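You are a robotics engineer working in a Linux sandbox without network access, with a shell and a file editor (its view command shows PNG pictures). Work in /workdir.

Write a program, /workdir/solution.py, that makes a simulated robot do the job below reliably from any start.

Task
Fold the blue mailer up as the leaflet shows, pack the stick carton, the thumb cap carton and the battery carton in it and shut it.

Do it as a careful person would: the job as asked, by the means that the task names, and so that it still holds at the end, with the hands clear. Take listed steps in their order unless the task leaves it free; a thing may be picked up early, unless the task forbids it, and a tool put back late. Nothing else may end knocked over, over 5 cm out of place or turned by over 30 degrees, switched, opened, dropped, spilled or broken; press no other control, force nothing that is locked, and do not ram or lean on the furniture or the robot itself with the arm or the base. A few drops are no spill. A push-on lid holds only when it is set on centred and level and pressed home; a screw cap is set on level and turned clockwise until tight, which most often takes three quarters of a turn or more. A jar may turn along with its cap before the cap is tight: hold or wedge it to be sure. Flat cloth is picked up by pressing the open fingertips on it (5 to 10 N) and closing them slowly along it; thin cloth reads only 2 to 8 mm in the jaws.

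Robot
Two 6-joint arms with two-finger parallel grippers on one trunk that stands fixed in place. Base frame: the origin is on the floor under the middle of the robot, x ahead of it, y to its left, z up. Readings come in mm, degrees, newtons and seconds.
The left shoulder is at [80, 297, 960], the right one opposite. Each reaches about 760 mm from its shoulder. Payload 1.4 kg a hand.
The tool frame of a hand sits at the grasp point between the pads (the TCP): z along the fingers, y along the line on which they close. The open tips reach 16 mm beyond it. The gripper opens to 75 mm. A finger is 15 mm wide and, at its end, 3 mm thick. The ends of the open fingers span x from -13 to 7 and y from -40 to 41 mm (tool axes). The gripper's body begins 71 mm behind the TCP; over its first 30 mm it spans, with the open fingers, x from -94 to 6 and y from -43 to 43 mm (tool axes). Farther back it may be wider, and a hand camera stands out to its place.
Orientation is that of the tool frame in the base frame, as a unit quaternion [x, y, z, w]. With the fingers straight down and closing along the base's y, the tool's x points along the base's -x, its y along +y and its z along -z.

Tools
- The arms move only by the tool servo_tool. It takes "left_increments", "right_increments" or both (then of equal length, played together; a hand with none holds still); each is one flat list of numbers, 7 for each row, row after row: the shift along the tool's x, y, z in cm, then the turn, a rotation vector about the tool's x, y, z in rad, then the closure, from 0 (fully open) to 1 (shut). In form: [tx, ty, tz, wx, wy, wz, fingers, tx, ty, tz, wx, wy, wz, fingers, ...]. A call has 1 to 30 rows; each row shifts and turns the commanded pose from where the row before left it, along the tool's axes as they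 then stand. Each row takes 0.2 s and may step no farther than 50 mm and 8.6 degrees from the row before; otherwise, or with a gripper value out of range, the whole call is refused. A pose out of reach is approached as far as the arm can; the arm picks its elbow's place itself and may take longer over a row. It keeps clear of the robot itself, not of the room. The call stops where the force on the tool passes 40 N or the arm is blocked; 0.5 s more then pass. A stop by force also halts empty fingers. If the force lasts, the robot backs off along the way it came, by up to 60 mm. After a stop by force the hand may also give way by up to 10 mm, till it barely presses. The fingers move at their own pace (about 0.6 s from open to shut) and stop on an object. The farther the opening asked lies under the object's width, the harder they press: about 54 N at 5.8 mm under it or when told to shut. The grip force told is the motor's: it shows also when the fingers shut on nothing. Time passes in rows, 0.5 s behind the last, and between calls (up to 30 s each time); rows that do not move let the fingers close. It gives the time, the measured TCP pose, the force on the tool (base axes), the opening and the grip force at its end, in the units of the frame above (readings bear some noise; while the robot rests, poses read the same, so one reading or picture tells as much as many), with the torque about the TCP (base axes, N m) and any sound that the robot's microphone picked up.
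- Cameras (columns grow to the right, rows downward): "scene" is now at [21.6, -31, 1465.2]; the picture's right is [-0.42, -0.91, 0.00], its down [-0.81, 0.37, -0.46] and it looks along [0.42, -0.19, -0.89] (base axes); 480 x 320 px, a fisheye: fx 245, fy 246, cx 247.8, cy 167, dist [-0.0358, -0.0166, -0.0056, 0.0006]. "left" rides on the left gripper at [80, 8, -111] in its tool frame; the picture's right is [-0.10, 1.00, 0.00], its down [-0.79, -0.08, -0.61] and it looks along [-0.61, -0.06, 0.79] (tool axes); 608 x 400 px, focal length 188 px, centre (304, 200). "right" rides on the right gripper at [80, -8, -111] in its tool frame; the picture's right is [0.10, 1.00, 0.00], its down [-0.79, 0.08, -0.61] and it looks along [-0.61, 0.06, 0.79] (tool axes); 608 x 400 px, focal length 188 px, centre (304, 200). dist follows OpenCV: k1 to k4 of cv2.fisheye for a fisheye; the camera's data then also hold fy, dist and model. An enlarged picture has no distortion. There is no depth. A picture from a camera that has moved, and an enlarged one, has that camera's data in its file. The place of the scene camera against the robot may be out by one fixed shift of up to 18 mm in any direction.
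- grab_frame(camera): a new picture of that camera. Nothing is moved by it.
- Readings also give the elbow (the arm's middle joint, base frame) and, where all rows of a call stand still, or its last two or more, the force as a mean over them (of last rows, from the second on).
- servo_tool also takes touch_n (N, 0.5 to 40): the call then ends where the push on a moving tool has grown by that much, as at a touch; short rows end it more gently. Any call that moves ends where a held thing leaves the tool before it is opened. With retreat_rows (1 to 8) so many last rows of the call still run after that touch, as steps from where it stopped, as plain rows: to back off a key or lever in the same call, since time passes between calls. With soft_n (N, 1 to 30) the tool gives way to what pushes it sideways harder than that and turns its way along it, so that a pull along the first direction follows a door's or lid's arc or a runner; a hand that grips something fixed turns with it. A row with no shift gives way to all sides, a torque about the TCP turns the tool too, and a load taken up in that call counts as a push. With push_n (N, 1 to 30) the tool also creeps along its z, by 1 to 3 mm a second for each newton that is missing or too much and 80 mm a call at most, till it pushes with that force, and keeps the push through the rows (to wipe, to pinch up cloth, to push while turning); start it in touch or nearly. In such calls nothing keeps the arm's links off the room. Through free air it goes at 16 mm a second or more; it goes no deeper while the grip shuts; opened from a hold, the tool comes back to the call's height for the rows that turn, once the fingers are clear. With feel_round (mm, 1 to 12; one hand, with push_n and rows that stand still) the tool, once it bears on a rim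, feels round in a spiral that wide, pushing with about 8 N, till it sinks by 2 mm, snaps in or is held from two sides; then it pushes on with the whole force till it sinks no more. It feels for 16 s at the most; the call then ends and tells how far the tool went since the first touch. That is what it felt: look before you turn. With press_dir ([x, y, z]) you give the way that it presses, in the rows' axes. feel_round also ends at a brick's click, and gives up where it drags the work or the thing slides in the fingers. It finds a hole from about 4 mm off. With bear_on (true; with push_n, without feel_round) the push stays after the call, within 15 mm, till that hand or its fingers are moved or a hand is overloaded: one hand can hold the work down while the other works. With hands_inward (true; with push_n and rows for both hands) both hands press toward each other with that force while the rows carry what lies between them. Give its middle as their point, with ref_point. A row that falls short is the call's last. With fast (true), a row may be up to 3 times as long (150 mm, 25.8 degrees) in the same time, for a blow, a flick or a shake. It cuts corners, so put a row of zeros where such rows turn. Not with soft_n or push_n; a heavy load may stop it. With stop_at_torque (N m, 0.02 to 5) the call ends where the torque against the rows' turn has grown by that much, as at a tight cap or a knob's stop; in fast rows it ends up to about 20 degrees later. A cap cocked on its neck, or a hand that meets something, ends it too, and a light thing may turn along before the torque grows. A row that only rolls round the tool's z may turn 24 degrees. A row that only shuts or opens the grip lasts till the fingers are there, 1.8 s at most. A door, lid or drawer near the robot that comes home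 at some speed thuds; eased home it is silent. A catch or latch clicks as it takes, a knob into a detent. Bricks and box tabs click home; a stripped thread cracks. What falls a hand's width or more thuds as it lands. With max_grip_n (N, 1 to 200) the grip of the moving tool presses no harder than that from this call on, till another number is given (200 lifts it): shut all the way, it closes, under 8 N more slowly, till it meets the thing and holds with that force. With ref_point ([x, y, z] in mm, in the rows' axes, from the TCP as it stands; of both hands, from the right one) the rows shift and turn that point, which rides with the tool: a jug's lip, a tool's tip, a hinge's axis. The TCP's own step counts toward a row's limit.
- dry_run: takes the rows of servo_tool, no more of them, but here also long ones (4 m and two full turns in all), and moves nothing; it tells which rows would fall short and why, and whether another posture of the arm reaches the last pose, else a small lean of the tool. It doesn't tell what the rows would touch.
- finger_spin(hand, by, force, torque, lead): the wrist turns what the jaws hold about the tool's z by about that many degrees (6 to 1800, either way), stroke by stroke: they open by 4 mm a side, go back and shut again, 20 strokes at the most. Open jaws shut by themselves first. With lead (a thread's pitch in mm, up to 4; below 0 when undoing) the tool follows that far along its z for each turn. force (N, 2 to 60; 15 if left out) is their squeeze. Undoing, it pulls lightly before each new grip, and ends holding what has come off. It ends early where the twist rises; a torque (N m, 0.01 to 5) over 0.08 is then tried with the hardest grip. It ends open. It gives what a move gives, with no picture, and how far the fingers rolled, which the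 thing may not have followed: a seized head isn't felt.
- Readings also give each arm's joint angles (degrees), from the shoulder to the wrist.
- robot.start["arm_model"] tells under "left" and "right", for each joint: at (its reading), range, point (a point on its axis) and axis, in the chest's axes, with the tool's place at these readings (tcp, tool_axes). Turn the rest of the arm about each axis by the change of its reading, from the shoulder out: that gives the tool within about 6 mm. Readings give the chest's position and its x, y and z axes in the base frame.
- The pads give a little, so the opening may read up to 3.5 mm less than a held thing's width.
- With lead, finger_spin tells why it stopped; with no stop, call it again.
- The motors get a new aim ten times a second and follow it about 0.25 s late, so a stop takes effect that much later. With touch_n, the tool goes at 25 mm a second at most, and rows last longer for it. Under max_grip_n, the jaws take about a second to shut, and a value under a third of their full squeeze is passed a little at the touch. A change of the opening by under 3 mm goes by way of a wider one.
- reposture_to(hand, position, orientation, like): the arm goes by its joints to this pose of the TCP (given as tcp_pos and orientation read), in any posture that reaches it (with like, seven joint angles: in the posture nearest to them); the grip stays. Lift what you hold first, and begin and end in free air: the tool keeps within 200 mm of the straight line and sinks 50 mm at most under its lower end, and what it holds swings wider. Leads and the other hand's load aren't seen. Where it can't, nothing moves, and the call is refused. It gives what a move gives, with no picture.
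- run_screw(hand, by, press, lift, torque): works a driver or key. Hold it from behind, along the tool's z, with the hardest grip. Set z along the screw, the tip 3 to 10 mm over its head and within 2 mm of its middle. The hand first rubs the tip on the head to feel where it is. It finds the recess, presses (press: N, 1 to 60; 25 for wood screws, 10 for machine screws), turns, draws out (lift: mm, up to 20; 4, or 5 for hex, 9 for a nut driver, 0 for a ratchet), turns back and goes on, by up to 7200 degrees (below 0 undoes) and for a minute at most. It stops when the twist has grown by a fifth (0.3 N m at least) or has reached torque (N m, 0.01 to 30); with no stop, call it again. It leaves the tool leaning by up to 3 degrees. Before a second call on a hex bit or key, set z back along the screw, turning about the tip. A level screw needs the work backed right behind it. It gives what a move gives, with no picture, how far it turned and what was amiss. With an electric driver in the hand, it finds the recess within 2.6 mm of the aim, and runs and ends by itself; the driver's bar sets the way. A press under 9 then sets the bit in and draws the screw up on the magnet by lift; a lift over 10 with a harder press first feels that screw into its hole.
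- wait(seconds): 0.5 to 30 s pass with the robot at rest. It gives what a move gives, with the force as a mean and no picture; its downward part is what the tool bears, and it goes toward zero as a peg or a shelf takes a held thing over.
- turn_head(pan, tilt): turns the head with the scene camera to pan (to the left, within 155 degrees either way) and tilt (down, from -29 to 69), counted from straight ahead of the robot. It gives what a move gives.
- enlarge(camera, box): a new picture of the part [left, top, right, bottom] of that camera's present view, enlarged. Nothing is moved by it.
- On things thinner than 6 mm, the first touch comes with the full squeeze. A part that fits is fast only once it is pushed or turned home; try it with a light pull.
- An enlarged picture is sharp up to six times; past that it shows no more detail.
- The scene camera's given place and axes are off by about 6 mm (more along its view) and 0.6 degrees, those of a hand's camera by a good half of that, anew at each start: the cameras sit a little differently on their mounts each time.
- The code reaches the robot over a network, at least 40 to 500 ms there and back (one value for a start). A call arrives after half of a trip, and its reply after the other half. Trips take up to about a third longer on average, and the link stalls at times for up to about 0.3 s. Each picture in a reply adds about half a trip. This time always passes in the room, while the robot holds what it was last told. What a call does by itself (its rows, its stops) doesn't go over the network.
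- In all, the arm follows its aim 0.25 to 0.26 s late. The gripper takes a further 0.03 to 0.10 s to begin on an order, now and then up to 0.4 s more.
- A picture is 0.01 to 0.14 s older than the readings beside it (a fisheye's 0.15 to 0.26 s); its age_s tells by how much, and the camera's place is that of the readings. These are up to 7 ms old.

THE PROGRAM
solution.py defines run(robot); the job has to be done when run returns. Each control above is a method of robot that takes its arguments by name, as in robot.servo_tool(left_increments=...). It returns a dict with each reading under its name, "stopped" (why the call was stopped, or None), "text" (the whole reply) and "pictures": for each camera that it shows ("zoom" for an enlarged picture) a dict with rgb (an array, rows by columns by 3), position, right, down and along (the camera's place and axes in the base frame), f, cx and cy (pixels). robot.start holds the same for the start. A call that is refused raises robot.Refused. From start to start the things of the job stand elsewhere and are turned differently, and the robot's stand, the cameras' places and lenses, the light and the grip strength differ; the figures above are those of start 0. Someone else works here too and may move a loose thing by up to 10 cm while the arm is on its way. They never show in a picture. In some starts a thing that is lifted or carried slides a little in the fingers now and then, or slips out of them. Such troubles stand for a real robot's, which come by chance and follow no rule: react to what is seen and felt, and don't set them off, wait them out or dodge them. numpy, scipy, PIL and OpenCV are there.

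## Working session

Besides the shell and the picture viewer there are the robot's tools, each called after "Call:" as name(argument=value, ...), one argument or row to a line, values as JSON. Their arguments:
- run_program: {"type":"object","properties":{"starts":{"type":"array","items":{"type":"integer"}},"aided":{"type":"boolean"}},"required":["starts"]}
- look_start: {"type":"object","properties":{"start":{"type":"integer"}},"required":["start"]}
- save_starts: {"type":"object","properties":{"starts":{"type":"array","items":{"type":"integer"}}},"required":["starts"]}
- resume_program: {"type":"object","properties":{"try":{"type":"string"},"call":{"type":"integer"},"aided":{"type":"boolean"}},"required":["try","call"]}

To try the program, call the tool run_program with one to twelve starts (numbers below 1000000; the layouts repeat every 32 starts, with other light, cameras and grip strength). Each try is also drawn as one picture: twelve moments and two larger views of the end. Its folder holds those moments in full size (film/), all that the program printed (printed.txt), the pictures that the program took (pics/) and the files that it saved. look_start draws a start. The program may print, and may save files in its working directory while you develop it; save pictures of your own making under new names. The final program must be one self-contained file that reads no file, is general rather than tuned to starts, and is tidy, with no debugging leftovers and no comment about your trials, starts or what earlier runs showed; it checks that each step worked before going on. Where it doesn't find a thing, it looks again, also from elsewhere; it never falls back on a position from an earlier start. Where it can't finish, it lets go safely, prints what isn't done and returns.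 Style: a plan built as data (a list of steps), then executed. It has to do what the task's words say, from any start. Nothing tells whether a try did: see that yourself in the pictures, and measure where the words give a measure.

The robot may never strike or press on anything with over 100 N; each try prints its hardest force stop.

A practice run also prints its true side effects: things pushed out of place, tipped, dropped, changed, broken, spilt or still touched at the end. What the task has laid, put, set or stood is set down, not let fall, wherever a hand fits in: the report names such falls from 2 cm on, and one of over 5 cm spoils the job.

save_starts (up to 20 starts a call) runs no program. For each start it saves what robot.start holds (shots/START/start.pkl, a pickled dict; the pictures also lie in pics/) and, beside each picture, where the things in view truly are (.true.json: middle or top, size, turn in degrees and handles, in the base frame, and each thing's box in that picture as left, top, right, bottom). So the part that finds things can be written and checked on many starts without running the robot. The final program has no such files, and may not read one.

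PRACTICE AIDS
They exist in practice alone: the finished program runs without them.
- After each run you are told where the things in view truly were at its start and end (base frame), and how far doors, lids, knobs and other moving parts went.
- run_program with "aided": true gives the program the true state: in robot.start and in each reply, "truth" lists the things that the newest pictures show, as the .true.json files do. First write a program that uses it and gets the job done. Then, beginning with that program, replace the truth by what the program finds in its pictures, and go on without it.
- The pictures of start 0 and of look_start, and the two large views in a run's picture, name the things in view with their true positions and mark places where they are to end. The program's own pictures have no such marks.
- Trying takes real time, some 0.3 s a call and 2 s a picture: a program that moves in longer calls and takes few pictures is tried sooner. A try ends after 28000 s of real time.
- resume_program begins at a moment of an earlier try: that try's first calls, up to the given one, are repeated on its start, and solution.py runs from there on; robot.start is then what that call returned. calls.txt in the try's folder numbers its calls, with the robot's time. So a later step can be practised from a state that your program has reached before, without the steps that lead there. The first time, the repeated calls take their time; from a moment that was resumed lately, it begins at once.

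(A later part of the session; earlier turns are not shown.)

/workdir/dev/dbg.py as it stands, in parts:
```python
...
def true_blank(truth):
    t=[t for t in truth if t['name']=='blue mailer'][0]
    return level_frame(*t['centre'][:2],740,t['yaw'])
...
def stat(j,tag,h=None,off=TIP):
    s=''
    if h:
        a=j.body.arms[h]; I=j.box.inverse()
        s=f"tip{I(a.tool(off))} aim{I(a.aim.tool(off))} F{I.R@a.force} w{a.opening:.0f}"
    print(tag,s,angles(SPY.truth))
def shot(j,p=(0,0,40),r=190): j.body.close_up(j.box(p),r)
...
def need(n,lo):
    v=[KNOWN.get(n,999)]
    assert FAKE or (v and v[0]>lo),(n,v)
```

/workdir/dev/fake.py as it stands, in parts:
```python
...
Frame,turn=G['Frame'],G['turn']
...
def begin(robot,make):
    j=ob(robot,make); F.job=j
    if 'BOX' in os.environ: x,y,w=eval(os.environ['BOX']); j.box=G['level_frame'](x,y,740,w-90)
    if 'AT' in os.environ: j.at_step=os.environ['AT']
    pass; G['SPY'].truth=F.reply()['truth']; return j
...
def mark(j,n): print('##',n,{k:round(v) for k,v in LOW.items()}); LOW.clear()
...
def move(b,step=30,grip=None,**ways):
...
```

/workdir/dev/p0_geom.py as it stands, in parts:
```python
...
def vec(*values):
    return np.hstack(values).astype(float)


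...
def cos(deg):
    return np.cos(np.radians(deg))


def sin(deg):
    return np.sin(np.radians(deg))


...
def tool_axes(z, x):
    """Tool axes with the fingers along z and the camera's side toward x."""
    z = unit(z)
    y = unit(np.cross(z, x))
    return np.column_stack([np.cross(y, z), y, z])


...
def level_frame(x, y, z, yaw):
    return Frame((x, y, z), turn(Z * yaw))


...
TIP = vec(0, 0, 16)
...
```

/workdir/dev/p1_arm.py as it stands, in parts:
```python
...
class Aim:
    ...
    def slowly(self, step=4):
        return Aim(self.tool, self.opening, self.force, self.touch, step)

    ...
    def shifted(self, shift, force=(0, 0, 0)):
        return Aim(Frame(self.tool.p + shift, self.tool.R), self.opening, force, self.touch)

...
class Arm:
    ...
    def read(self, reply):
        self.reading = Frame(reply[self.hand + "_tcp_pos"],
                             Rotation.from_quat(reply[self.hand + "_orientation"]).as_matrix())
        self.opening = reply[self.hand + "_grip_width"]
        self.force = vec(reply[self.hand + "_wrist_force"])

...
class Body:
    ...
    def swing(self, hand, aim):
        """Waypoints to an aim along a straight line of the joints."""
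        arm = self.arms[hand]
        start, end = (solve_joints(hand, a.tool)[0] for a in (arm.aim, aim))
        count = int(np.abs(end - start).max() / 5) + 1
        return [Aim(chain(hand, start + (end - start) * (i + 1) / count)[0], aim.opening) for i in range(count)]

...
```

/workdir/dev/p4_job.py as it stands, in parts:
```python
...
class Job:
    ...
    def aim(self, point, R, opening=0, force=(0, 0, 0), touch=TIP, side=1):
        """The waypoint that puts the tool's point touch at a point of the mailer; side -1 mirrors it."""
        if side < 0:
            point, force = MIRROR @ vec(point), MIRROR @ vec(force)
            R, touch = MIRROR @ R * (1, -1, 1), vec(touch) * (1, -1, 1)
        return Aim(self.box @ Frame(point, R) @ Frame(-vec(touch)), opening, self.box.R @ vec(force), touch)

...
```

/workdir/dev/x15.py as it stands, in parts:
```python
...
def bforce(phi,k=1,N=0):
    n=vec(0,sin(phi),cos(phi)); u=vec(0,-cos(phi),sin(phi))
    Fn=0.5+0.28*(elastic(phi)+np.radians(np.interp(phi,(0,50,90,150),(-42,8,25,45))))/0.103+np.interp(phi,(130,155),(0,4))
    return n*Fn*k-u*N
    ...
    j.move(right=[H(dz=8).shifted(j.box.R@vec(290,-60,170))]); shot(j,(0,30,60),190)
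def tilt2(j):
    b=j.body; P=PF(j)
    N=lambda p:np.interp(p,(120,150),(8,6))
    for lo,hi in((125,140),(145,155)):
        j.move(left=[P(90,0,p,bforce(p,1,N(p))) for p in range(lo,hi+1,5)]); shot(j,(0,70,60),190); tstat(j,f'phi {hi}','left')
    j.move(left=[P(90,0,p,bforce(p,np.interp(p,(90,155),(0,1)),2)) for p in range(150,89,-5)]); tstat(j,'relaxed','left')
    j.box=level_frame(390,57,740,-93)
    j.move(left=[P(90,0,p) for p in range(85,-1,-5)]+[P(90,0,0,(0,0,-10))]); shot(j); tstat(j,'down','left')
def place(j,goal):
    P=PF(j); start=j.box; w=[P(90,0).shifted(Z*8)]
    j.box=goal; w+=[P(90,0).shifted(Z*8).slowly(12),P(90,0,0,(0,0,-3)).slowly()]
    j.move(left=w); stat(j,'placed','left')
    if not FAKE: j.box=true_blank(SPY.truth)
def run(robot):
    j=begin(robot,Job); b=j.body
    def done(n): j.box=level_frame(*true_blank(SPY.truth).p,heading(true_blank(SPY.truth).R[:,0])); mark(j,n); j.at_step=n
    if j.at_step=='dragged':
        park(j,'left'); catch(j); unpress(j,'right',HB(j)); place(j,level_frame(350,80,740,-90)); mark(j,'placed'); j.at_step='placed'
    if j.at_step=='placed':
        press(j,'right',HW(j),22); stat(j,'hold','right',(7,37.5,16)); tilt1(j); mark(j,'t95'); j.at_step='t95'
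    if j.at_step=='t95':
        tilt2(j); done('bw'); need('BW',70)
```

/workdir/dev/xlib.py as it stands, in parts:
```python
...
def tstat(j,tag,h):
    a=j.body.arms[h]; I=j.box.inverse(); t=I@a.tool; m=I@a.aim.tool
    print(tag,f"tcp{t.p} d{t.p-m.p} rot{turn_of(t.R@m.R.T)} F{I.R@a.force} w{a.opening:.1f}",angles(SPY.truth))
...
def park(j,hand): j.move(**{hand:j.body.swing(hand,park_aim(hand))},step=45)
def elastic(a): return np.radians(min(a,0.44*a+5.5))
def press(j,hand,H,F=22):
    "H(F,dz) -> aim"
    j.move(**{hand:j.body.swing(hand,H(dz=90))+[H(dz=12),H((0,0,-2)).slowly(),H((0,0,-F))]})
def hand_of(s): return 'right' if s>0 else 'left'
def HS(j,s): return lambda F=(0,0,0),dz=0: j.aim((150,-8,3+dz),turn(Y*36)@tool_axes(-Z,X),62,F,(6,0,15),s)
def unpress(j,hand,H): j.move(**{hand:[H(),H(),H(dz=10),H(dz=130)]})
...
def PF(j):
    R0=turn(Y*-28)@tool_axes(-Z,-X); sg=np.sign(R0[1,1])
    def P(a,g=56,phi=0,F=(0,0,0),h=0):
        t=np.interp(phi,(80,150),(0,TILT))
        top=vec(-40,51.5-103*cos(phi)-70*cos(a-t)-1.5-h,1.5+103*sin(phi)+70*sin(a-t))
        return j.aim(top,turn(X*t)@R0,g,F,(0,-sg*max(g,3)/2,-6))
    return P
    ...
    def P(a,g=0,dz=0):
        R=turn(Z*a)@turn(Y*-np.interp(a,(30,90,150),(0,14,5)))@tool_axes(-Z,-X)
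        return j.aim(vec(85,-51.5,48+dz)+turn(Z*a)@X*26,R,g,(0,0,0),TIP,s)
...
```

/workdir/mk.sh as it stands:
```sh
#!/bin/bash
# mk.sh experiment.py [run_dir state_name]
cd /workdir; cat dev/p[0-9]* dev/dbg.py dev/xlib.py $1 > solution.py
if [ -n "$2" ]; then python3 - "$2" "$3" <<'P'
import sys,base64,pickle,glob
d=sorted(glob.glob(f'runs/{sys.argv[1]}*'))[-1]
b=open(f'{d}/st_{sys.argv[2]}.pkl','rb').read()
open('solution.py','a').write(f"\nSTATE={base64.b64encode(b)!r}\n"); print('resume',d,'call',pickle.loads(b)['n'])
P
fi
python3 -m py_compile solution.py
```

Call:
resume_program(
  try="046_start11",
  call=62,
  aided=true,
)

```text
start 11: the program ran to its end; ended at 222 s after 22 calls; force stops 0; side effects: spares box front is still touched; picture: runs/052_start11/film.png
truly, at the start (base frame, mm): blue mailer middle [407.0, 59.0, 741.0], turned -83.0 degrees; stick carton middle [381.0, -243.0, 748.0], turned 163.0 degrees; blue mailer inside top [411.0, 59.0, 743.0], turned -83.0 degrees; thumb cap carton middle [583.0, -174.0, 748.0], turned 2.0 degrees; battery carton middle [354.0, -139.0, 748.0], turned -106.0 degrees; blue mailer front wall middle [321.0, 48.0, 741.0], turned to 0.0 degrees (shut 90.0, open 0.0); blue mailer right front ear middle [336.0, -59.0, 741.0], turned to -0.0 degrees (shut 90.0, open 0.0); blue mailer left front ear middle [308.0, 155.0, 741.0], turned to -0.0 degrees (shut 90.0, open 0.0); blue mailer right inner wall middle [432.0, -140.0, 741.0], turned to -0.0 degrees (shut 90.0, open 0.0); blue mailer right wall top middle [428.0, -103.0, 741.0], turned to -0.0 degrees (shut 90.0, open 0.0); blue mailer right outer wall middle [423.0, -64.0, 741.0], turned to -0.0 degrees (shut 90.0,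 open 0.0); blue mailer left outer wall middle [391.0, 182.0, 741.0], turned to -0.0 degrees (shut 90.0, open 0.0); blue mailer left wall top middle [386.0, 220.0, 741.0], turned to -0.0 degrees (shut 90.0, open 0.0); blue mailer back wall middle [493.0, 70.0, 741.0], turned to -0.0 degrees (shut 90.0, open 0.0); blue mailer right back ear middle [505.0, -37.0, 741.0], turned to 0.0 degrees (shut 90.0, open 0.0); blue mailer left inner wall middle [381.0, 258.0, 741.0], turned to -0.0 degrees (shut 90.0, open 0.0)
truly, at the end (base frame, mm): blue mailer middle [423.0, 37.0, 784.0], turned -92.0 degrees; stick carton middle [381.0, -243.0, 748.0], turned 163.0 degrees; blue mailer inside top [420.0, 37.0, 781.0], turned -92.0 degrees; thumb cap carton middle [583.0, -174.0, 748.0], turned 2.0 degrees; battery carton middle [499.0, -279.0, 748.0], turned 178.0 degrees; blue mailer front wall middle [455.0, 36.0, 836.0], turned to -91.9 degrees (shut 90.0, open 0.0); blue mailer left front ear middle [459.0, 144.0, 835.0], turned to 1.4 degrees (shut 90.0, open 0.0); blue mailer back wall middle [410.0, 37.0, 753.0], turned to 138.9 degrees (shut 90.0, open 0.0); blue mailer left outer wall middle [427.0, 161.0, 784.0], turned to -0.6 degrees (shut 90.0, open 0.0); blue mailer lid middle [494.0, 35.0, 742.0], turned to 17.1 degrees (shut 90.0, open 0.0); blue mailer left back ear middle [411.0, 145.0, 751.0], turned to -4.1 degrees (shut 90.0, open 0.0); blue mailer right front ear middle [453.0, -72.0, 836.0], turned to 0.6 degrees (shut 90.0, open 0.0); blue mailer left lid wing middle [496.0, 138.0, 742.0], turned to 0.4 degrees (shut 90.0, open 0.0); blue mailer left wall top middle [428.0, 200.0, 784.0], turned to 0.1 degrees (shut 90.0, open 0.0); blue mailer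 right outer wall middle [420.0, -87.0, 785.0], turned to -0.7 degrees (shut 90.0, open 0.0); blue mailer tuck flap middle [575.0, 32.0, 742.0], turned to 0.5 degrees (shut 90.0, open 0.0)
truly, parts that move: blue mailer front wall turns from 90 (shut) to 0 (open) degrees: 0 at the start, -92 to 90 on the way, -91.9 at the end; blue mailer right front ear turns from 90 (shut) to 0 (open) degrees: -0 at the start, -0 to 0.6 on the way, 0.6 at the end; blue mailer left front ear turns from 90 (shut) to 0 (open) degrees: -0 at the start, -0 to 1.5 on the way, 1.4 at the end; blue mailer right inner wall turns from 90 (shut) to 0 (open) degrees: -0 at the start, -0 to 0.1 on the way, 0.1 at the end; blue mailer right wall top turns from 90 (shut) to 0 (open) degrees: -0 at the start, -0 to 0.4 on the way, 0.4 at the end; blue mailer right outer wall turns from 90 (shut) to 0 (open) degrees: -0 at the start, -2.5 to 0.5 on the way, -0.7 at the end; blue mailer left outer wall turns from 90 (shut) to 0 (open) degrees: -0 at the start, -3 to 0.1 on the way, -0.6 at the end; blue mailer left wall top turns from 90 (shut) to 0 (open) degrees: -0 at the start, -0 to 0.1 on the way, 0.1 at the end
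hold tip[ 56.8 100.8   0.8] aim[ 52.1 106.    6.8] F[ 0.8 -2.9 21.5] w14 M(397,56,742) -92 t0 FW=31
up tip[-28.9 -24.   54.8] aim[-29.7 -25.   52.1] F[-0.1 -5.7  1.4] w56 M(397,56,742) -92 t1 BW=1 FW=89
pinch tcp[-36.7 -49.8  68.3] d[0.5 1.7 2.1] rot[ 0.1 -0.1  0.2] F[ 1.8 -0.6 -0.3] w2.7 M(397,56,742) -92 t1 FW=90
placed tip[-28.  -46.9  52. ] aim[-29.7 -51.5  52.1] F[-1.2  0.1  5.8] w3 M(358,80,741) -90 t0 FW=88
## placed call 69 M(358,80,741) -90 t0 FW=88
hold tip[ 63.1 112.8  -3.8] aim[ 58. 116.   3.] F[-1.1  2.7 23.4] w74 M(358,80,742) -90 t0 FW=88
100 tcp[-36.9  66.7 168.6] d[ 0.3 -4.   1. ] rot[-0.4 -0.  -0.3] F[ 0.4 -7.   1.4] w2.7 M(415,80,793) -90 t96 BW=96 FW=-3 Lid=1 RLW=1
120 tcp[-36.9  91.9 164. ] d[  0.3 -13.7   8.7] rot[-2.1  0.  -0.1] F[-0.3 -8.3  6.5] w2.7 M(425,80,791) -90 t108 BW=108 FW=-12 Lid=1 RLW=1
N tcp[-36.8  91.1 162.7] d[  0.3 -14.5   7.4] rot[-2.8  0.  -0.1] F[-0.5 -3.7 13. ] w2.7 M(425,80,791) -90 t108 BW=108 FW=-12 Lid=1 RLW=1
free tcp[-36.4 111.  151.3] d[ 0.8  5.4 -4. ] rot[ 0.9 -0.3 -0.2] F[-0.1  0.2  5.3] w2.7 M(439,80,784) -90 t124 BW=124 FW=-32 Lid=1
## t95 call 77 M(439,80,784) -90 t125 BW=124 FW=-33 Lid=1
phi 140 tcp[-36.4 134.  134.3] d[ 0.8 -0.3  2.1] rot[ 0.1 -0.3 -0.1] F[ 0.2  0.2 10.6] w2.7 M(449,80,777) -90 t139 BW=138 FW=-46 LOW=-3 Lid=1 RLW=1 ROW=-2
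phi 155 tcp[-34.  154.8 123.5] d[ 3.1  5.4 14. ] rot[ 2.2 -0.9 -0.2] F[-1.8  1.3 14. ] w2.7 M(465,80,784) -90 t162 BW=140 FW=-70 LBE=-4 LFE=2 LOW=-2 Lid=22 RLW=1 ROW=-2
relaxed tcp[-34.6  58.3 168.9] d[ 2.6  6.2 -0.2] rot[ 1.1 -1.  -0.1] F[0.3 3.4 1.2] w2.7 M(413,80,793) -89 t97 BW=97 FW=-7 LFE=2 LOW=-1 Lid=10 ROW=-1
   >> stops so far: 1
   >> stopped in row 21 (left hand): the arm was blocked; the commanded pose is now the measured one
STOPPED stopped in row 21 (left hand): the arm was blocked; the commanded pose is now the measured one
down tcp[-17.3  49.7 122.5] d[0. 0. 0.] rot[0. 0. 0.] F[ 0.  -0.2  2.7] w2.7 M(423,37,784) -92 t156 BW=139 FW=-92 LBE=-4 LFE=1 LOW=-1 Lid=17 RFE=1 ROW=-1
## bw call 84 M(423,37,784) -92 t156 BW=139 FW=-92 LBE=-4 LFE=1 LOW=-1 Lid=17 RFE=1 ROW=-1
```

```bash
cd /workdir
python3 - <<'P'
s=open('dev/x15.py').read()
a=s.index('def tilt2'); b=s.index('def place')
s=s[:a]+'''def tilt2(j):
    b=j.body; P=PF(j)
    j.move(left=[P(90,0,p,bforce(p,1,7)) for p in range(125,146,5)]); shot(j,(0,70,60),190); tstat(j,'phi 145','left')
    H=lambda F=(0,0,0),dz=0: j.aim((55,51.5+55*cos(40)-2,3+55*sin(40)+3+dz),turn(X*10)@turn(Y*30)@tool_axes(-Z,X),0,F,(7,0,16))
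    press(j,'right',H,15); stat(j,'press15','right'); j.move(right=[H((0,2,-26))]*2); shot(j,(0,70,60),190); stat(j,'press26','right')
    unpress(j,'right',H); park(j,'right')
    for lo,hi in((140,100),(95,70),(65,40)):
        j.move(left=[P(90,0,p,bforce(p,np.interp(p,(90,145),(0,1)),np.interp(p,(40,70,100),(1,6,8)))-Y*np.interp(p,(40,70,100,130),(0,3,3,0))) for p in range(lo,hi-1,-5)]); shot(j,(0,70,60),190); tstat(j,f'back {hi}','left')
    j.box=level_frame(392,65,740,-92)
    j.move(left=[P(90,0,p).slowly(12) for p in range(35,-1,-5)]+[P(90,0,0,(0,0,-10))]); shot(j); tstat(j,'down','left')
'''+s[b:]
open('dev/x15.py','w').write(s)
P
./mk.sh dev/x15.py 052 t95; python3 dev/fake.py | grep -E '!!|##|choose|hold'
```

```text
resume runs/052_start11 call 77
   !! arms 15 mm at row 17 balls [18, 18]
   !! arms 16 mm at row 9 balls [18, 18]
## bw {'lm': 22, 'lc': 99, 'rm': 15, 'rc': 99}
```

Call:
resume_program(
  try="052_start11",
  call=77,
  aided=true,
)

```text
start 11: the program ran to its end; ended at 238 s after 15 calls; force stops 0; side effects: spares box front is still touched; picture: runs/053_start11/film.png
truly, at the start (base frame, mm): blue mailer middle [407.0, 59.0, 741.0], turned -83.0 degrees; stick carton middle [381.0, -243.0, 748.0], turned 163.0 degrees; blue mailer inside top [411.0, 59.0, 743.0], turned -83.0 degrees; thumb cap carton middle [583.0, -174.0, 748.0], turned 2.0 degrees; battery carton middle [354.0, -139.0, 748.0], turned -106.0 degrees; blue mailer front wall middle [321.0, 48.0, 741.0], turned to 0.0 degrees (shut 90.0, open 0.0); blue mailer right front ear middle [336.0, -59.0, 741.0], turned to -0.0 degrees (shut 90.0, open 0.0); blue mailer left front ear middle [308.0, 155.0, 741.0], turned to -0.0 degrees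 (shut 90.0, open 0.0); blue mailer right inner wall middle [432.0, -140.0, 741.0], turned to -0.0 degrees (shut 90.0, open 0.0); blue mailer right wall top middle [428.0, -103.0, 741.0], turned to -0.0 degrees (shut 90.0, open 0.0); blue mailer right outer wall middle [423.0, -64.0, 741.0], turned to -0.0 degrees (shut 90.0, open 0.0); blue mailer left outer wall middle [391.0, 182.0, 741.0], turned to -0.0 degrees (shut 90.0, open 0.0); blue mailer left wall top middle [386.0, 220.0, 741.0], turned to -0.0 degrees (shut 90.0, open 0.0); blue mailer back wall middle [493.0, 70.0, 741.0], turned to -0.0 degrees (shut 90.0, open 0.0); blue mailer right back ear middle [505.0, -37.0, 741.0], turned to 0.0 degrees (shut 90.0, open 0.0); blue mailer left inner wall middle [381.0, 258.0, 741.0], turned to -0.0 degrees (shut 90.0, open 0.0)
truly, at the end (base frame, mm): blue mailer middle [336.0, 64.0, 778.0], turned -91.0 degrees; stick carton middle [381.0, -243.0, 748.0], turned 163.0 degrees; blue mailer inside top [332.0, 64.0, 779.0], turned -91.0 degrees; thumb cap carton middle [583.0, -174.0, 748.0], turned 2.0 degrees; battery carton middle [499.0, -279.0, 748.0], turned 178.0 degrees; blue mailer front wall middle [372.0, 64.0, 780.0], turned to -136.1 degrees (shut 90.0, open 0.0); blue mailer lid middle [361.0, 64.0, 741.0], turned to 78.1 degrees (shut 90.0, open 0.0); blue mailer left front ear middle [374.0, 171.0, 779.0], turned to 2.0 degrees (shut 90.0, open 0.0); blue mailer back wall middle [304.0, 64.0, 776.0], turned to 141.7 degrees (shut 90.0, open 0.0); blue mailer left lid wing middle [362.0, 167.0, 741.0], turned to 0.0 degrees (shut 90.0, open 0.0); blue mailer left outer wall middle [338.0, 188.0, 778.0], turned to -0.3 degrees (shut 90.0, open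 0.0); blue mailer left back ear middle [301.0, 172.0, 777.0], turned to -11.3 degrees (shut 90.0, open 0.0); blue mailer tuck flap middle [443.0, 63.0, 742.0], turned to 0.6 degrees (shut 90.0, open 0.0); blue mailer left wall top middle [338.0, 227.0, 778.0], turned to 0.1 degrees (shut 90.0, open 0.0); blue mailer right front ear middle [372.0, -44.0, 779.0], turned to 1.7 degrees (shut 90.0, open 0.0); blue mailer right lid wing middle [360.0, -39.0, 741.0], turned to -0.0 degrees (shut 90.0, open 0.0)
truly, parts that move: blue mailer front wall turns from 90 (shut) to 0 (open) degrees: 0 at the start, -136.2 to 90 on the way, -136.1 at the end; blue mailer right front ear turns from 90 (shut) to 0 (open) degrees: -0 at the start, -0 to 1.7 on the way, 1.7 at the end; blue mailer left front ear turns from 90 (shut) to 0 (open) degrees: -0 at the start, -0 to 2 on the way, 2 at the end; blue mailer right inner wall turns from 90 (shut) to 0 (open) degrees: -0 at the start, -0 to 0.1 on the way, 0.1 at the end; blue mailer right wall top turns from 90 (shut) to 0 (open) degrees: -0 at the start, -0 to 0.4 on the way, 0.3 at the end; blue mailer right outer wall turns from 90 (shut) to 0 (open) degrees: -0 at the start, -2.8 to 0.5 on the way, -0.9 at the end; blue mailer left outer wall turns from 90 (shut) to 0 (open) degrees: -0 at the start, -3 to 0.1 on the way, -0.3 at the end; blue mailer left wall top turns from 90 (shut) to 0 (open) degrees: -0 at the start, -0 to 0.1 on the way, 0.1 at the end
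phi 145 tcp[-36.4 136.4 132.7] d[ 0.8 -3.7  7.7] rot[ 0.  -0.3  0. ] F[-0.8 -1.7 14.3] w2.7 M(450,80,777) -90 t141 BW=139 FW=-46 LBE=-1 LOW=-3 Lid=2 RLW=1 ROW=-3
press15 tip[48.  96.6 44.3] aim[48.9 91.  44.8] F[ 0.9 -0.2 17.6] w0 M(470,86,785) -90 t175 BW=142 FW=-86 LBE=-9 LFE=1 LLW=1 Lid=33 RBE=-8 RLW=1
press26 tip[52.7 93.5 35.6] aim[48.9 91.  44.8] F[ 1.5 -3.1 25.5] w0 M(469,86,785) -90 t174 BW=142 FW=-85 LBE=-10 LFE=1 LLW=1 Lid=32 RBE=-8 RLW=1
back 100 tcp[-38.6  48.9 145.1] d[ -1.5 -21.7 -22.5] rot[-6.2  1.1  0.1] F[0.  4.8 0.9] w2.7 M(365,86,782) -89 t134 BW=133 FW=-37 LBE=-2 LFE=1 LLW=1 Lid=13 RLW=1 ROW=-1 TF=1
back 70 tcp[-38.8  13.  154.2] d[-1.6 -3.2 -8.8] rot[-1.   0.5  0.2] F[0.  4.6 1.6] w2.7 M(344,85,786) -89 t124 BW=124 FW=-33 LBE=-2 LFE=1 LLW=1 Lid=13 ROW=-2 TF=1
back 40 tcp[-32.5  -7.2 143.1] d[ 4.7 20.2 10.6] rot[ 5.4 -0.8 -0.1] F[-0.2  4.7  3.8] w2.7 M(326,77,781) -90 t132 BW=131 FW=-47 LFE=1 LLW=1 Lid=12 ROW=-1 TF=1
down tcp[-33.5 -28.1  68.6] d[ 3.7 23.4  2.4] rot[ 5.8 -0.6  0.3] F[-0.3  2.9 11.4] w2.7 M(336,64,778) -91 t140 BW=142 FW=-136 LBE=-11 LFE=2 Lid=78 RBE=-11 RFE=2 TF=1
## bw call 92 M(336,64,778) -91 t140 BW=142 FW=-136 LBE=-11 LFE=2 Lid=78 RBE=-11 RFE=2 TF=1
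```

```bash
cd /workdir
python3 - <<'P'
s=open('dev/x15.py').read()
a=s.index('def tilt2'); b=s.index('def place')
s=s[:a]+'''def PT(j,phi,t,F=(0,0,0),g=0):
    R0=turn(Y*-28)@tool_axes(-Z,-X); sg=np.sign(R0[1,1])
    top=vec(-40,51.5-103*cos(phi),1.5+103*sin(phi))+turn(X*t)@vec(0,-1.5,70)
    return j.aim(top,turn(X*t)@R0,g,F,(0,-sg*1.5,-6))
def tilt2(j):
    b=j.body
    j.move(left=[PT(j,p,-3,bforce(p,1,7)) for p in range(125,146,5)]); shot(j,(0,70,60),190); tstat(j,'phi 145','left')
    T=lambda p:np.interp(p,(0,20,60,100,140),(10,28,42,40,0))
    for lo,hi in((140,100),(95,70),(65,40)):
        j.move(left=[PT(j,p,T(p),(0,0,-np.interp(p,(40,70,100,140),(4,3,2,6)))) for p in range(lo,hi-1,-5)]); shot(j,(0,70,60),190); tstat(j,f'back {hi}','left')
    j.move(left=[PT(j,p,T(p),(0,0,-4)) for p in range(35,-1,-5)]+[PT(j,0,0,(0,0,-6))]); shot(j); tstat(j,'down','left')
    j.box=true_blank(SPY.truth); place(j,level_frame(392,65,740,-92)); j.move(left=[PT(j,0,0,(0,0,-12))])
'''+s[b:]
s=s.replace("done('bw'); need('BW',70)","done('bw'); need('BW',65)")
open('dev/x15.py','w').write(s)
P
./mk.sh dev/x15.py 052 t95; python3 dev/fake.py | grep -E '!!|##|choose|hold'
```

```text
resume runs/052_start11 call 77
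## bw {'lm': 18, 'lc': 27}
```

Call:
resume_program(
  try="052_start11",
  call=77,
  aided=true,
)

```text
start 11: the program crashed; ended at 224 s after 12 calls; force stops 0; side effects: spares box front is still touched; picture: runs/054_start11/film.png
truly, at the start (base frame, mm): blue mailer middle [407.0, 59.0, 741.0], turned -83.0 degrees; stick carton middle [381.0, -243.0, 748.0], turned 163.0 degrees; blue mailer inside top [411.0, 59.0, 743.0], turned -83.0 degrees; thumb cap carton middle [583.0, -174.0, 748.0], turned 2.0 degrees; battery carton middle [354.0, -139.0, 748.0], turned -106.0 degrees; blue mailer front wall middle [321.0, 48.0, 741.0], turned to 0.0 degrees (shut 90.0, open 0.0); blue mailer right front ear middle [336.0, -59.0, 741.0], turned to -0.0 degrees (shut 90.0, open 0.0); blue mailer left front ear middle [308.0, 155.0, 741.0], turned to -0.0 degrees (shut 90.0, open 0.0); blue mailer right inner wall middle [432.0, -140.0, 741.0], turned to -0.0 degrees (shut 90.0, open 0.0); blue mailer right wall top middle [428.0, -103.0, 741.0], turned to -0.0 degrees (shut 90.0, open 0.0); blue mailer right outer wall middle [423.0, -64.0, 741.0], turned to -0.0 degrees (shut 90.0, open 0.0); blue mailer left outer wall middle [391.0, 182.0, 741.0], turned to -0.0 degrees (shut 90.0, open 0.0); blue mailer left wall top middle [386.0, 220.0, 741.0], turned to -0.0 degrees (shut 90.0, open 0.0); blue mailer back wall middle [493.0, 70.0, 741.0], turned to -0.0 degrees (shut 90.0, open 0.0); blue mailer right back ear middle [505.0, -37.0, 741.0], turned to 0.0 degrees (shut 90.0, open 0.0); blue mailer left inner wall middle [381.0, 258.0, 741.0], turned to -0.0 degrees (shut 90.0, open 0.0)
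truly, at the end (base frame, mm): blue mailer middle [392.0, 65.0, 741.0], turned -92.0 degrees; stick carton middle [381.0, -243.0, 748.0], turned 163.0 degrees; blue mailer inside top [396.0, 65.0, 743.0], turned -92.0 degrees; thumb cap carton middle [583.0, -174.0, 748.0], turned 2.0 degrees; battery carton middle [499.0, -279.0, 748.0], turned 178.0 degrees; blue mailer front wall middle [341.0, 67.0, 777.0], turned to 89.4 degrees (shut 90.0, open 0.0); blue mailer left front ear middle [344.0, 174.0, 775.0], turned to 0.3 degrees (shut 90.0, open 0.0); blue mailer left outer wall middle [397.0, 189.0, 742.0], turned to 0.0 degrees (shut 90.0, open 0.0); blue mailer back wall middle [461.0, 63.0, 773.0], turned to 61.4 degrees (shut 90.0, open 0.0); blue mailer left back ear middle [464.0, 170.0, 771.0], turned to 0.1 degrees (shut 90.0, open 0.0); blue mailer right front ear middle [337.0, -41.0, 776.0], turned to 0.3 degrees (shut 90.0, open 0.0); blue mailer left wall top middle [398.0, 228.0, 742.0], turned to 0.1 degrees (shut 90.0, open 0.0); blue mailer lid middle [502.0, 61.0, 848.0], turned to 0.2 degrees (shut 90.0, open 0.0); blue mailer left lid wing middle [505.0, 164.0, 847.0], turned to 0.2 degrees (shut 90.0, open 0.0); blue mailer right outer wall middle [388.0, -59.0, 742.0], turned to 0.4 degrees (shut 90.0, open 0.0); blue mailer left inner wall middle [399.0, 266.0, 742.0], turned to -0.0 degrees (shut 90.0, open 0.0)
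truly, parts that move: blue mailer front wall turns from 90 (shut) to 0 (open) degrees: 0 at the start, -48.9 to 89.4 on the way, 89.4 at the end; blue mailer right front ear turns from 90 (shut) to 0 (open) degrees: -0 at the start, -0 to 0.3 on the way, 0.3 at the end; blue mailer left front ear turns from 90 (shut) to 0 (open) degrees: -0 at the start, -0 to 0.3 on the way, 0.3 at the end; blue mailer right inner wall turns from 90 (shut) to 0 (open) degrees: -0 at the start, -0 to 0.1 on the way, 0.1 at the end; blue mailer right wall top turns from 90 (shut) to 0 (open) degrees: -0 at the start, -0 to 0.3 on the way, 0.3 at the end; blue mailer right outer wall turns from 90 (shut) to 0 (open) degrees: -0 at the start, -2.9 to 1.8 on the way, 0.4 at the end; blue mailer left outer wall turns from 90 (shut) to 0 (open) degrees: -0 at the start, -2.9 to -0 on the way, 0 at the end; blue mailer left wall top turns from 90 (shut) to 0 (open) degrees: -0 at the start, -0 to 0.1 on the way, 0.1 at the end
phi 145 tcp[-36.1 137.  132.3] d[ 1.  -2.3  7.1] rot[ 0.3 -0.1 -0.1] F[-0.7 -0.4 14.5] w2.7 M(451,80,778) -90 t142 BW=139 FW=-49 LBE=-1 LOW=-3 Lid=3 ROW=-3
back 100 tcp[-35.3  26.2 154.2] d[ 1.9 -1.6  1.7] rot[-0.3 -0.7 -0.4] F[0.7 2.7 0.5] w2.7 M(442,80,794) -90 t72 BW=71 FW=-20 LOW=-1 ROW=-1
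back 70 tcp[-41.2 -33.1 136.9] d[-4.1 -6.5 -9.8] rot[-2.2  0.2  0.1] F[1.2 2.4 0.3] w2.7 M(398,87,785) -89 t54 BW=62 FW=-3 LOW=-1 ROW=2
back 40 tcp[-40.4 -70.1 111.5] d[-3.2 -5.6 -9.2] rot[-1.6  0.4  0.3] F[-0.9 -1.3  1.3] w2.7 M(369,87,771) -89 t32 BW=61 FW=25 LOW=-1 ROW=2
down tcp[-35.2 -49.6  66.5] d[2.  1.9 0.3] rot[ 0.6 -0.5  0. ] F[-0.9 -2.7  7.7] w2.7 M(362,79,741) -89 t0 BW=61 FW=89
placed tip[-29.1 -52.2  52.6] aim[-29.7 -51.5  52.1] F[-0.4 -1.3  6.8] w3 M(392,65,741) -92 t0 BW=61 FW=89
## bw call 89 M(392,65,741) -92 t0 BW=61 FW=89
Traceback (most recent call last):
  File "solution.py", line 853, in run
    tilt2(j); done('bw'); need('BW',65)
                          ~~~~^^^^^^^^^
  File "solution.py", line 578, in need
    assert FAKE or (v and v[0]>lo),(n,v)
           ^^^^^^^^^^^^^^^^^^^^^^^
AssertionError: ('BW', [61.4])
```

```bash
cd /workdir
python3 - <<'P'
s=open('dev/x15.py').read()
s=s.replace("tstat(j,'phi 145','left')\n","tstat(j,'phi 145','left')\n    b.robot.wait(seconds=30); tstat(j,'waited','left')\n")
s=s.replace("done('bw'); need('BW',65)","""done('bw'); b.robot.wait(seconds=20); shot(j); stat(j,'later')
        P=PF(j); press(j,'right',HS(j,1),12); j.move(left=[P(90,50)]*2+[P(a) for a in (80,70,60,50,40)]+[P(40,h=8),P(40,h=8).shifted(Z*100)]); shot(j); stat(j,'released')
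        b.robot.wait(seconds=10); shot(j); stat(j,'later')""")
open('dev/x15.py','w').write(s)
P
./mk.sh dev/x15.py 052 t95; python3 dev/fake.py | grep -E '!!|##|choose|hold'
```

```text
resume runs/052_start11 call 77
## bw {'lm': 18, 'lc': 27}
```

Call:
resume_program(
  try="052_start11",
  call=77,
  aided=true,
)

```text
start 11: the program ran to its end; ended at 294 s after 20 calls; force stops 0; side effects: spares box right side is still touched; picture: runs/055_start11/film.png
truly, at the start (base frame, mm): blue mailer middle [407.0, 59.0, 741.0], turned -83.0 degrees; stick carton middle [381.0, -243.0, 748.0], turned 163.0 degrees; blue mailer inside top [411.0, 59.0, 743.0], turned -83.0 degrees; thumb cap carton middle [583.0, -174.0, 748.0], turned 2.0 degrees; battery carton middle [354.0, -139.0, 748.0], turned -106.0 degrees; blue mailer front wall middle [321.0, 48.0, 741.0], turned to 0.0 degrees (shut 90.0, open 0.0); blue mailer right front ear middle [336.0, -59.0, 741.0], turned to -0.0 degrees (shut 90.0, open 0.0); blue mailer left front ear middle [308.0, 155.0, 741.0], turned to -0.0 degrees (shut 90.0, open 0.0); blue mailer right inner wall middle [432.0, -140.0, 741.0], turned to -0.0 degrees (shut 90.0, open 0.0); blue mailer right wall top middle [428.0, -103.0, 741.0], turned to -0.0 degrees (shut 90.0, open 0.0); blue mailer right outer wall middle [423.0, -64.0, 741.0], turned to -0.0 degrees (shut 90.0, open 0.0); blue mailer left outer wall middle [391.0, 182.0, 741.0], turned to -0.0 degrees (shut 90.0, open 0.0); blue mailer left wall top middle [386.0, 220.0, 741.0], turned to -0.0 degrees (shut 90.0, open 0.0); blue mailer back wall middle [493.0, 70.0, 741.0], turned to -0.0 degrees (shut 90.0, open 0.0); blue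 mailer right back ear middle [505.0, -37.0, 741.0], turned to 0.0 degrees (shut 90.0, open 0.0); blue mailer left inner wall middle [381.0, 258.0, 741.0], turned to -0.0 degrees (shut 90.0, open 0.0)
truly, at the end (base frame, mm): blue mailer middle [394.0, 65.0, 742.0], turned -93.0 degrees; stick carton middle [381.0, -243.0, 748.0], turned 163.0 degrees; blue mailer inside top [398.0, 65.0, 743.0], turned -93.0 degrees; thumb cap carton middle [583.0, -174.0, 748.0], turned 2.0 degrees; battery carton middle [499.0, -279.0, 748.0], turned 178.0 degrees; blue mailer right wall top middle [387.0, -98.0, 741.0], turned to 1.0 degrees (shut 90.0, open 0.0); blue mailer right outer wall middle [389.0, -59.0, 741.0], turned to -0.1 degrees (shut 90.0, open 0.0); blue mailer right inner wall middle [385.0, -136.0, 742.0], turned to 0.1 degrees (shut 90.0, open 0.0); blue mailer right front ear middle [316.0, -39.0, 767.0], turned to 0.2 degrees (shut 90.0, open 0.0); blue mailer right back ear middle [454.0, -46.0, 773.0], turned to 0.0 degrees (shut 90.0, open 0.0); blue mailer front wall middle [320.0, 68.0, 768.0], turned to 48.8 degrees (shut 90.0, open 0.0); blue mailer left front ear middle [326.0, 176.0, 767.0], turned to 0.3 degrees (shut 90.0, open 0.0); blue mailer right lid wing middle [485.0, -43.0, 853.0], turned to 0.8 degrees (shut 90.0, open 0.0); blue mailer back wall middle [459.0, 62.0, 775.0], turned to 68.3 degrees (shut 90.0, open 0.0); blue mailer lid middle [490.0, 60.0, 854.0], turned to 0.2 degrees (shut 90.0, open 0.0); blue mailer left outer wall middle [400.0, 189.0, 742.0], turned to -0.0 degrees (shut 90.0, open 0.0)
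truly, parts that move: blue mailer front wall turns from 90 (shut) to 0 (open) degrees: 0 at the start, -51.7 to 89.8 on the way, 48.8 at the end; blue mailer right front ear turns from 90 (shut) to 0 (open) degrees: -0 at the start, -0 to 0.3 on the way, 0.2 at the end; blue mailer left front ear turns from 90 (shut) to 0 (open) degrees: -0 at the start, -0 to 0.3 on the way, 0.3 at the end; blue mailer right inner wall turns from 90 (shut) to 0 (open) degrees: -0 at the start, -0 to 0.1 on the way, 0.1 at the end; blue mailer right wall top turns from 90 (shut) to 0 (open) degrees: -0 at the start, -0 to 1 on the way, 1 at the end; blue mailer right outer wall turns from 90 (shut) to 0 (open) degrees: -0 at the start, -2.9 to 0.6 on the way, -0.1 at the end; blue mailer left outer wall turns from 90 (shut) to 0 (open) degrees: -0 at the start, -2.9 to -0 on the way, -0 at the end; blue mailer left wall top turns from 90 (shut) to 0 (open) degrees: -0 at the start, -0 to 0.1 on the way, 0.1 at the end
phi 145 tcp[-36.1 137.  132.3] d[ 1.  -2.3  7.1] rot[ 0.3 -0.1 -0.1] F[-0.7 -0.4 14.5] w2.7 M(451,80,778) -90 t142 BW=139 FW=-49 LBE=-1 LOW=-3 Lid=3 ROW=-3
waited tcp[-36.1 137.  132.3] d[ 1.  -2.3  7.1] rot[ 0.3 -0.1 -0.1] F[-0.7 -0.4 14.5] w2.7 M(453,80,779) -90 t145 BW=140 FW=-52 LBE=-3 LOW=-3 Lid=5 ROW=-2
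back 100 tcp[-35.8  24.8 152.7] d[ 1.4 -3.   0.2] rot[-0.3 -0.7 -0.3] F[1.6 2.3 2.6] w2.7 M(417,79,792) -90 t100 BW=100 FW=-49 LOW=-1 ROW=-1
back 70 tcp[-35.2 -30.  144.9] d[ 2.  -3.4 -1.9] rot[-0.9 -0.6 -0.6] F[1.  0.3 1.6] w2.7 M(391,78,789) -90 t67 BW=68 FW=-17 LOW=-1
back 40 tcp[-35.8 -70.6 113.6] d[ 1.4 -6.1 -7.1] rot[-1.5 -0.3 -0.6] F[-0.8 -0.5  2.3] w2.7 M(367,80,772) -90 t35 BW=68 FW=22 ROW=1
down tcp[-34.6 -52.2  66. ] d[ 2.6 -0.7 -0.2] rot[ 0.1 -0.6 -0.3] F[ 0.6 -2.7  6.7] w2.7 M(358,78,741) -90 t0 BW=68 FW=89
placed tip[-28.  -52.4  52.6] aim[-29.7 -51.5  52.1] F[-0.2 -0.3  7.5] w3 M(392,64,741) -92 t0 BW=68 FW=90
## bw call 90 M(392,64,741) -92 t0 BW=68 FW=90
later  M(392,64,741) -92 t0 BW=68 FW=90
released  M(394,65,742) -93 t0 BW=68 FW=49 RLW=1 RWT=1
later  M(394,65,742) -93 t0 BW=68 FW=49 RLW=1 RWT=1
```

```bash
cd /workdir
sed -n '/^def HB/,/^def run/p' dev/x15.py | head -n -1 >> dev/xlib.py
cat > dev/x16.py <<'P'
def G(j,s,g=0,F=0,dz=0,roll=0,Fy=0): return j.aim((-30,-51.5,52+dz),turn(Y*(-28-roll))@tool_axes(-Z,-X),g,(0,Fy,-F),TIP,s)
def back_push(j,s,top,a0=65,wait=8):
    b=j.body; h=hand_of(s); o=hand_of(-s)
    def Q(a,F=0,gap=0,x=60):
        u=vec(0,cos(a),sin(a)); n=vec(0,sin(a),-cos(a))
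        R=turn(Z*np.interp(a,(60,100,150),(18,8,0)))@turn(Y*np.interp(a,(90,150),(62,52)))@tool_axes(-Z,-Y)
        return j.aim(vec(x,51.5,1.5)+54*u+(np.interp(a,(90,150),(8.5,6))+gap)*n,R,0,-F*n,TIP,s)
    j.move(**{h:b.swing(h,Q(a0,gap=25,x=175).shifted(Z*40))+[Q(a0,gap=25,x=165),Q(a0,gap=25),Q(a0)]}); shot(j,(60*s,60,60),140); stat(j,'behind',h)
    A=list(range(a0+5,top+1,5)); F=[0.8+0.28*np.radians(max(0,a-a0))/.054+np.interp(a,(130,155),(0,8)) for a in A]
    j.move(**{h:[Q(a,f) for a,f in zip(A,F)],o:[G(j,s,0,16,Fy=.5*f*sin(a)) for a,f in zip(A,F)]}); b.robot.wait(seconds=wait); shot(j,(20*s,20,60),160); stat(j,f'to {top}',h)
    A=list(range(top-5,79,-10))
    j.move(**{h:[Q(a,max(0,(a-85)/12)) for a in A]+[Q(80,gap=20),Q(80,gap=20,x=165)],o:[G(j,s,0,14)]}); shot(j); stat(j,'free',h)
def ear(j,s,e,top=155):
    b=j.body; h=hand_of(s)
    def Q(a,F=0,gap=0):
        u=vec(cos(a),-e*sin(a),0); n=vec(sin(a),e*cos(a),0)
        if e>0: R=turn(Z*np.interp(a,(-30,60,150),(8,-5,-35)))@turn(Y*52)@tool_axes(-Z,-Y); d=np.interp(a,(0,90,150),(8,3,7))
        else: R=turn(Z*np.interp(a,(0,90,150),(-32,-15,8)))@turn(Y*45)@tool_axes(-Z,X); d=np.interp(a,(0,90,150),(6,6,8))
        return j.aim(vec(85,51.5*e,14 if e>0 else 18)+35*u+(d+gap)*n,R,0,-F*n,TIP,s)
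    a0=-25 if e>0 else -5
    out=j.box.R@vec(50*s,0,35)
    j.move(**{h:b.swing(h,Q(a0,gap=14).shifted(out))+[Q(a0,gap=14).shifted(out),Q(a0,gap=14),Q(a0)]}); stat(j,'at',h)
    A=list(range(a0+5,top+1,5))
    j.move(**{h:[Q(a,0.5+0.1*elastic(a-a0)/.035) for a in A]}); b.robot.wait(seconds=4); shot(j,(70*s,0,40),120); stat(j,f'to {top}',h)
    j.move(**{h:[Q(a,(a-90)/20) for a in range(top-5,89,-10)]+[Q(85,gap=15),Q(85,gap=15).shifted(out*(1,1,2))]}); shot(j); stat(j,'free',h)
def roll(j,s):
    b=j.body; h=hand_of(s); o=hand_of(-s); mv=lambda w,**k:j.move(**{h:w},**k)
    u=lambda a:vec(cos(a),0,sin(a))
    RR=lambda t:turn(Y*t)@turn(X*25)@tool_axes(-Z,-Y)
    def U(p,t,g=0,F=(0,0,0)): return j.aim(vec(p)-3*Y,RR(t),g,F,(0,g/2,16),s)
    def K(al,rho,r,t,g=0,F=1.5):
        be=al+rho; p=vec(88.2,0,1.5)+71.1*u(al)+6.8*u(al+rho/2)+r*u(be)+5*u(be-90)
        return U(p,t,g,F*u(be+90))
    def V(t,g,z,F=(-3,0,-2),close=None): return j.aim((89.7,0,z),RR(t),g if close is None else close,F,(0,-g/2,16),s)
    j.move(**{o:[G(j,s),G(j,s,dz=35,roll=3).slowly(8)],h:b.swing(h,U((275,-10,70),55))}); tstat(j,'lifted',o)
    mv([U((265,-10,16),55),U((260,-10,10),55).slowly(),U((205,-5,12),55).slowly(8)])
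    j.move(**{o:[G(j,s,dz=5).slowly(8),G(j,s).slowly(),G(j,s,0,12)]}); shot(j,(130*s,0,30),150); tstat(j,'lowered',o); j.box=true_blank(SPY.truth); mark(j,'under')
    mv([K(8,35,45,55),K(20,42,45,55),K(38,50,42,52),K(55,55,40,50)],step=12); shot(j,(100*s,0,50),120); stat(j,'55',h)
    mv([K(60,56,40,50,30),K(65,58,40,50,60),K(78,60,38,50,60),V(50,60,52),V(40,58,42),V(25,49,38)],step=12); shot(j,(70*s,0,50),120); tstat(j,'120',h)
    mv([V(10,38,28),V(3,34,22),V(0,34,12,(-1,0,-3))],step=12); tstat(j,'150',h); mark(j,'prelock')
    mv([V(0,g,12,(-1,0,0)) for g in (26,18)]+[V(0,12,12,(0,0,0),0)]*5,grip=35); shot(j,(70*s,0,50),120); tstat(j,'lock',h)
    mv([V(0,10,12,(0,0,0),30)]*3+[V(0,10,130,(0,0,0),30)],grip=200); park(j,h); shot(j,(70*s,0,50),120); tstat(j,'away',h)
def run(robot):
    j=begin(robot,Job); b=j.body
    def done(n): j.box=true_blank(SPY.truth); mark(j,n); j.at_step=n
    if j.at_step=='bw':
        back_push(j,1,155); done('bw2'); need('BW',74)
    if j.at_step=='bw2':
        ear(j,1,1); done('be'); need('RBE',68)
    if j.at_step=='be':
        ear(j,1,-1); done('fe'); need('RFE',68)
    if j.at_step=='fe':
        roll(j,1); done('rolled')
P
./mk.sh dev/x16.py 055 bw; python3 dev/fake.py | grep -E '!!|##|choose|hold'
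```

```text
resume runs/055_start11 call 90
   !! right margin 2 chest 263 at [234.5 114.5 124.9] q [  2.  67.  40.  86.  37. -42.]
   !! right margin 1 chest 260 at [224.8 114.3 116.5] q [  2.  70.  37.  87.  35. -37.]
   !! right margin 1 chest 257 at [215.3 113.3 108.1] q [  3.  73.  35.  87.  33. -33.]
   !! right margin 0 chest 253 at [206.1 111.6  99.8] q [  3.  76.  32.  88.  31. -28.]
   !! right margin 1 chest 250 at [197.3 109.1  91.7] q [  4.  79.  31.  87.  29. -23.]
   !! right margin 1 chest 249 at [193.1 107.5  87.7] q [  4.  80.  31.  87.  28. -21.]
   !! right margin 2 chest 248 at [188.9 105.8  83.7] q [  4.  81.  31.  86.  27. -19.]
   !! right margin 3 chest 249 at [183.7 107.3  63.8] q [  5.  84.  30.  83.  27. -17.]
   !! right margin 2 chest 250 at [178.5 108.8  43.8] q [  5.  87.  29.  81.  27. -16.]
## bw2 {'rm': 0, 'rc': 76, 'lm': 51, 'lc': 99}
## be {'rm': 22, 'rc': 99}
## fe {'rm': 18, 'rc': 34}
## under {'lm': 52, 'lc': 99, 'rm': 28, 'rc': 40}
   !! arms 18 mm at row 6 balls [8, 25]
## prelock {'rm': 28, 'rc': 51}
   !! arms 21 mm at row 0 balls [8, 25]
   !! arms 20 mm at row 3 balls [8, 15]
## rolled {'rm': 15, 'rc': 68}
```

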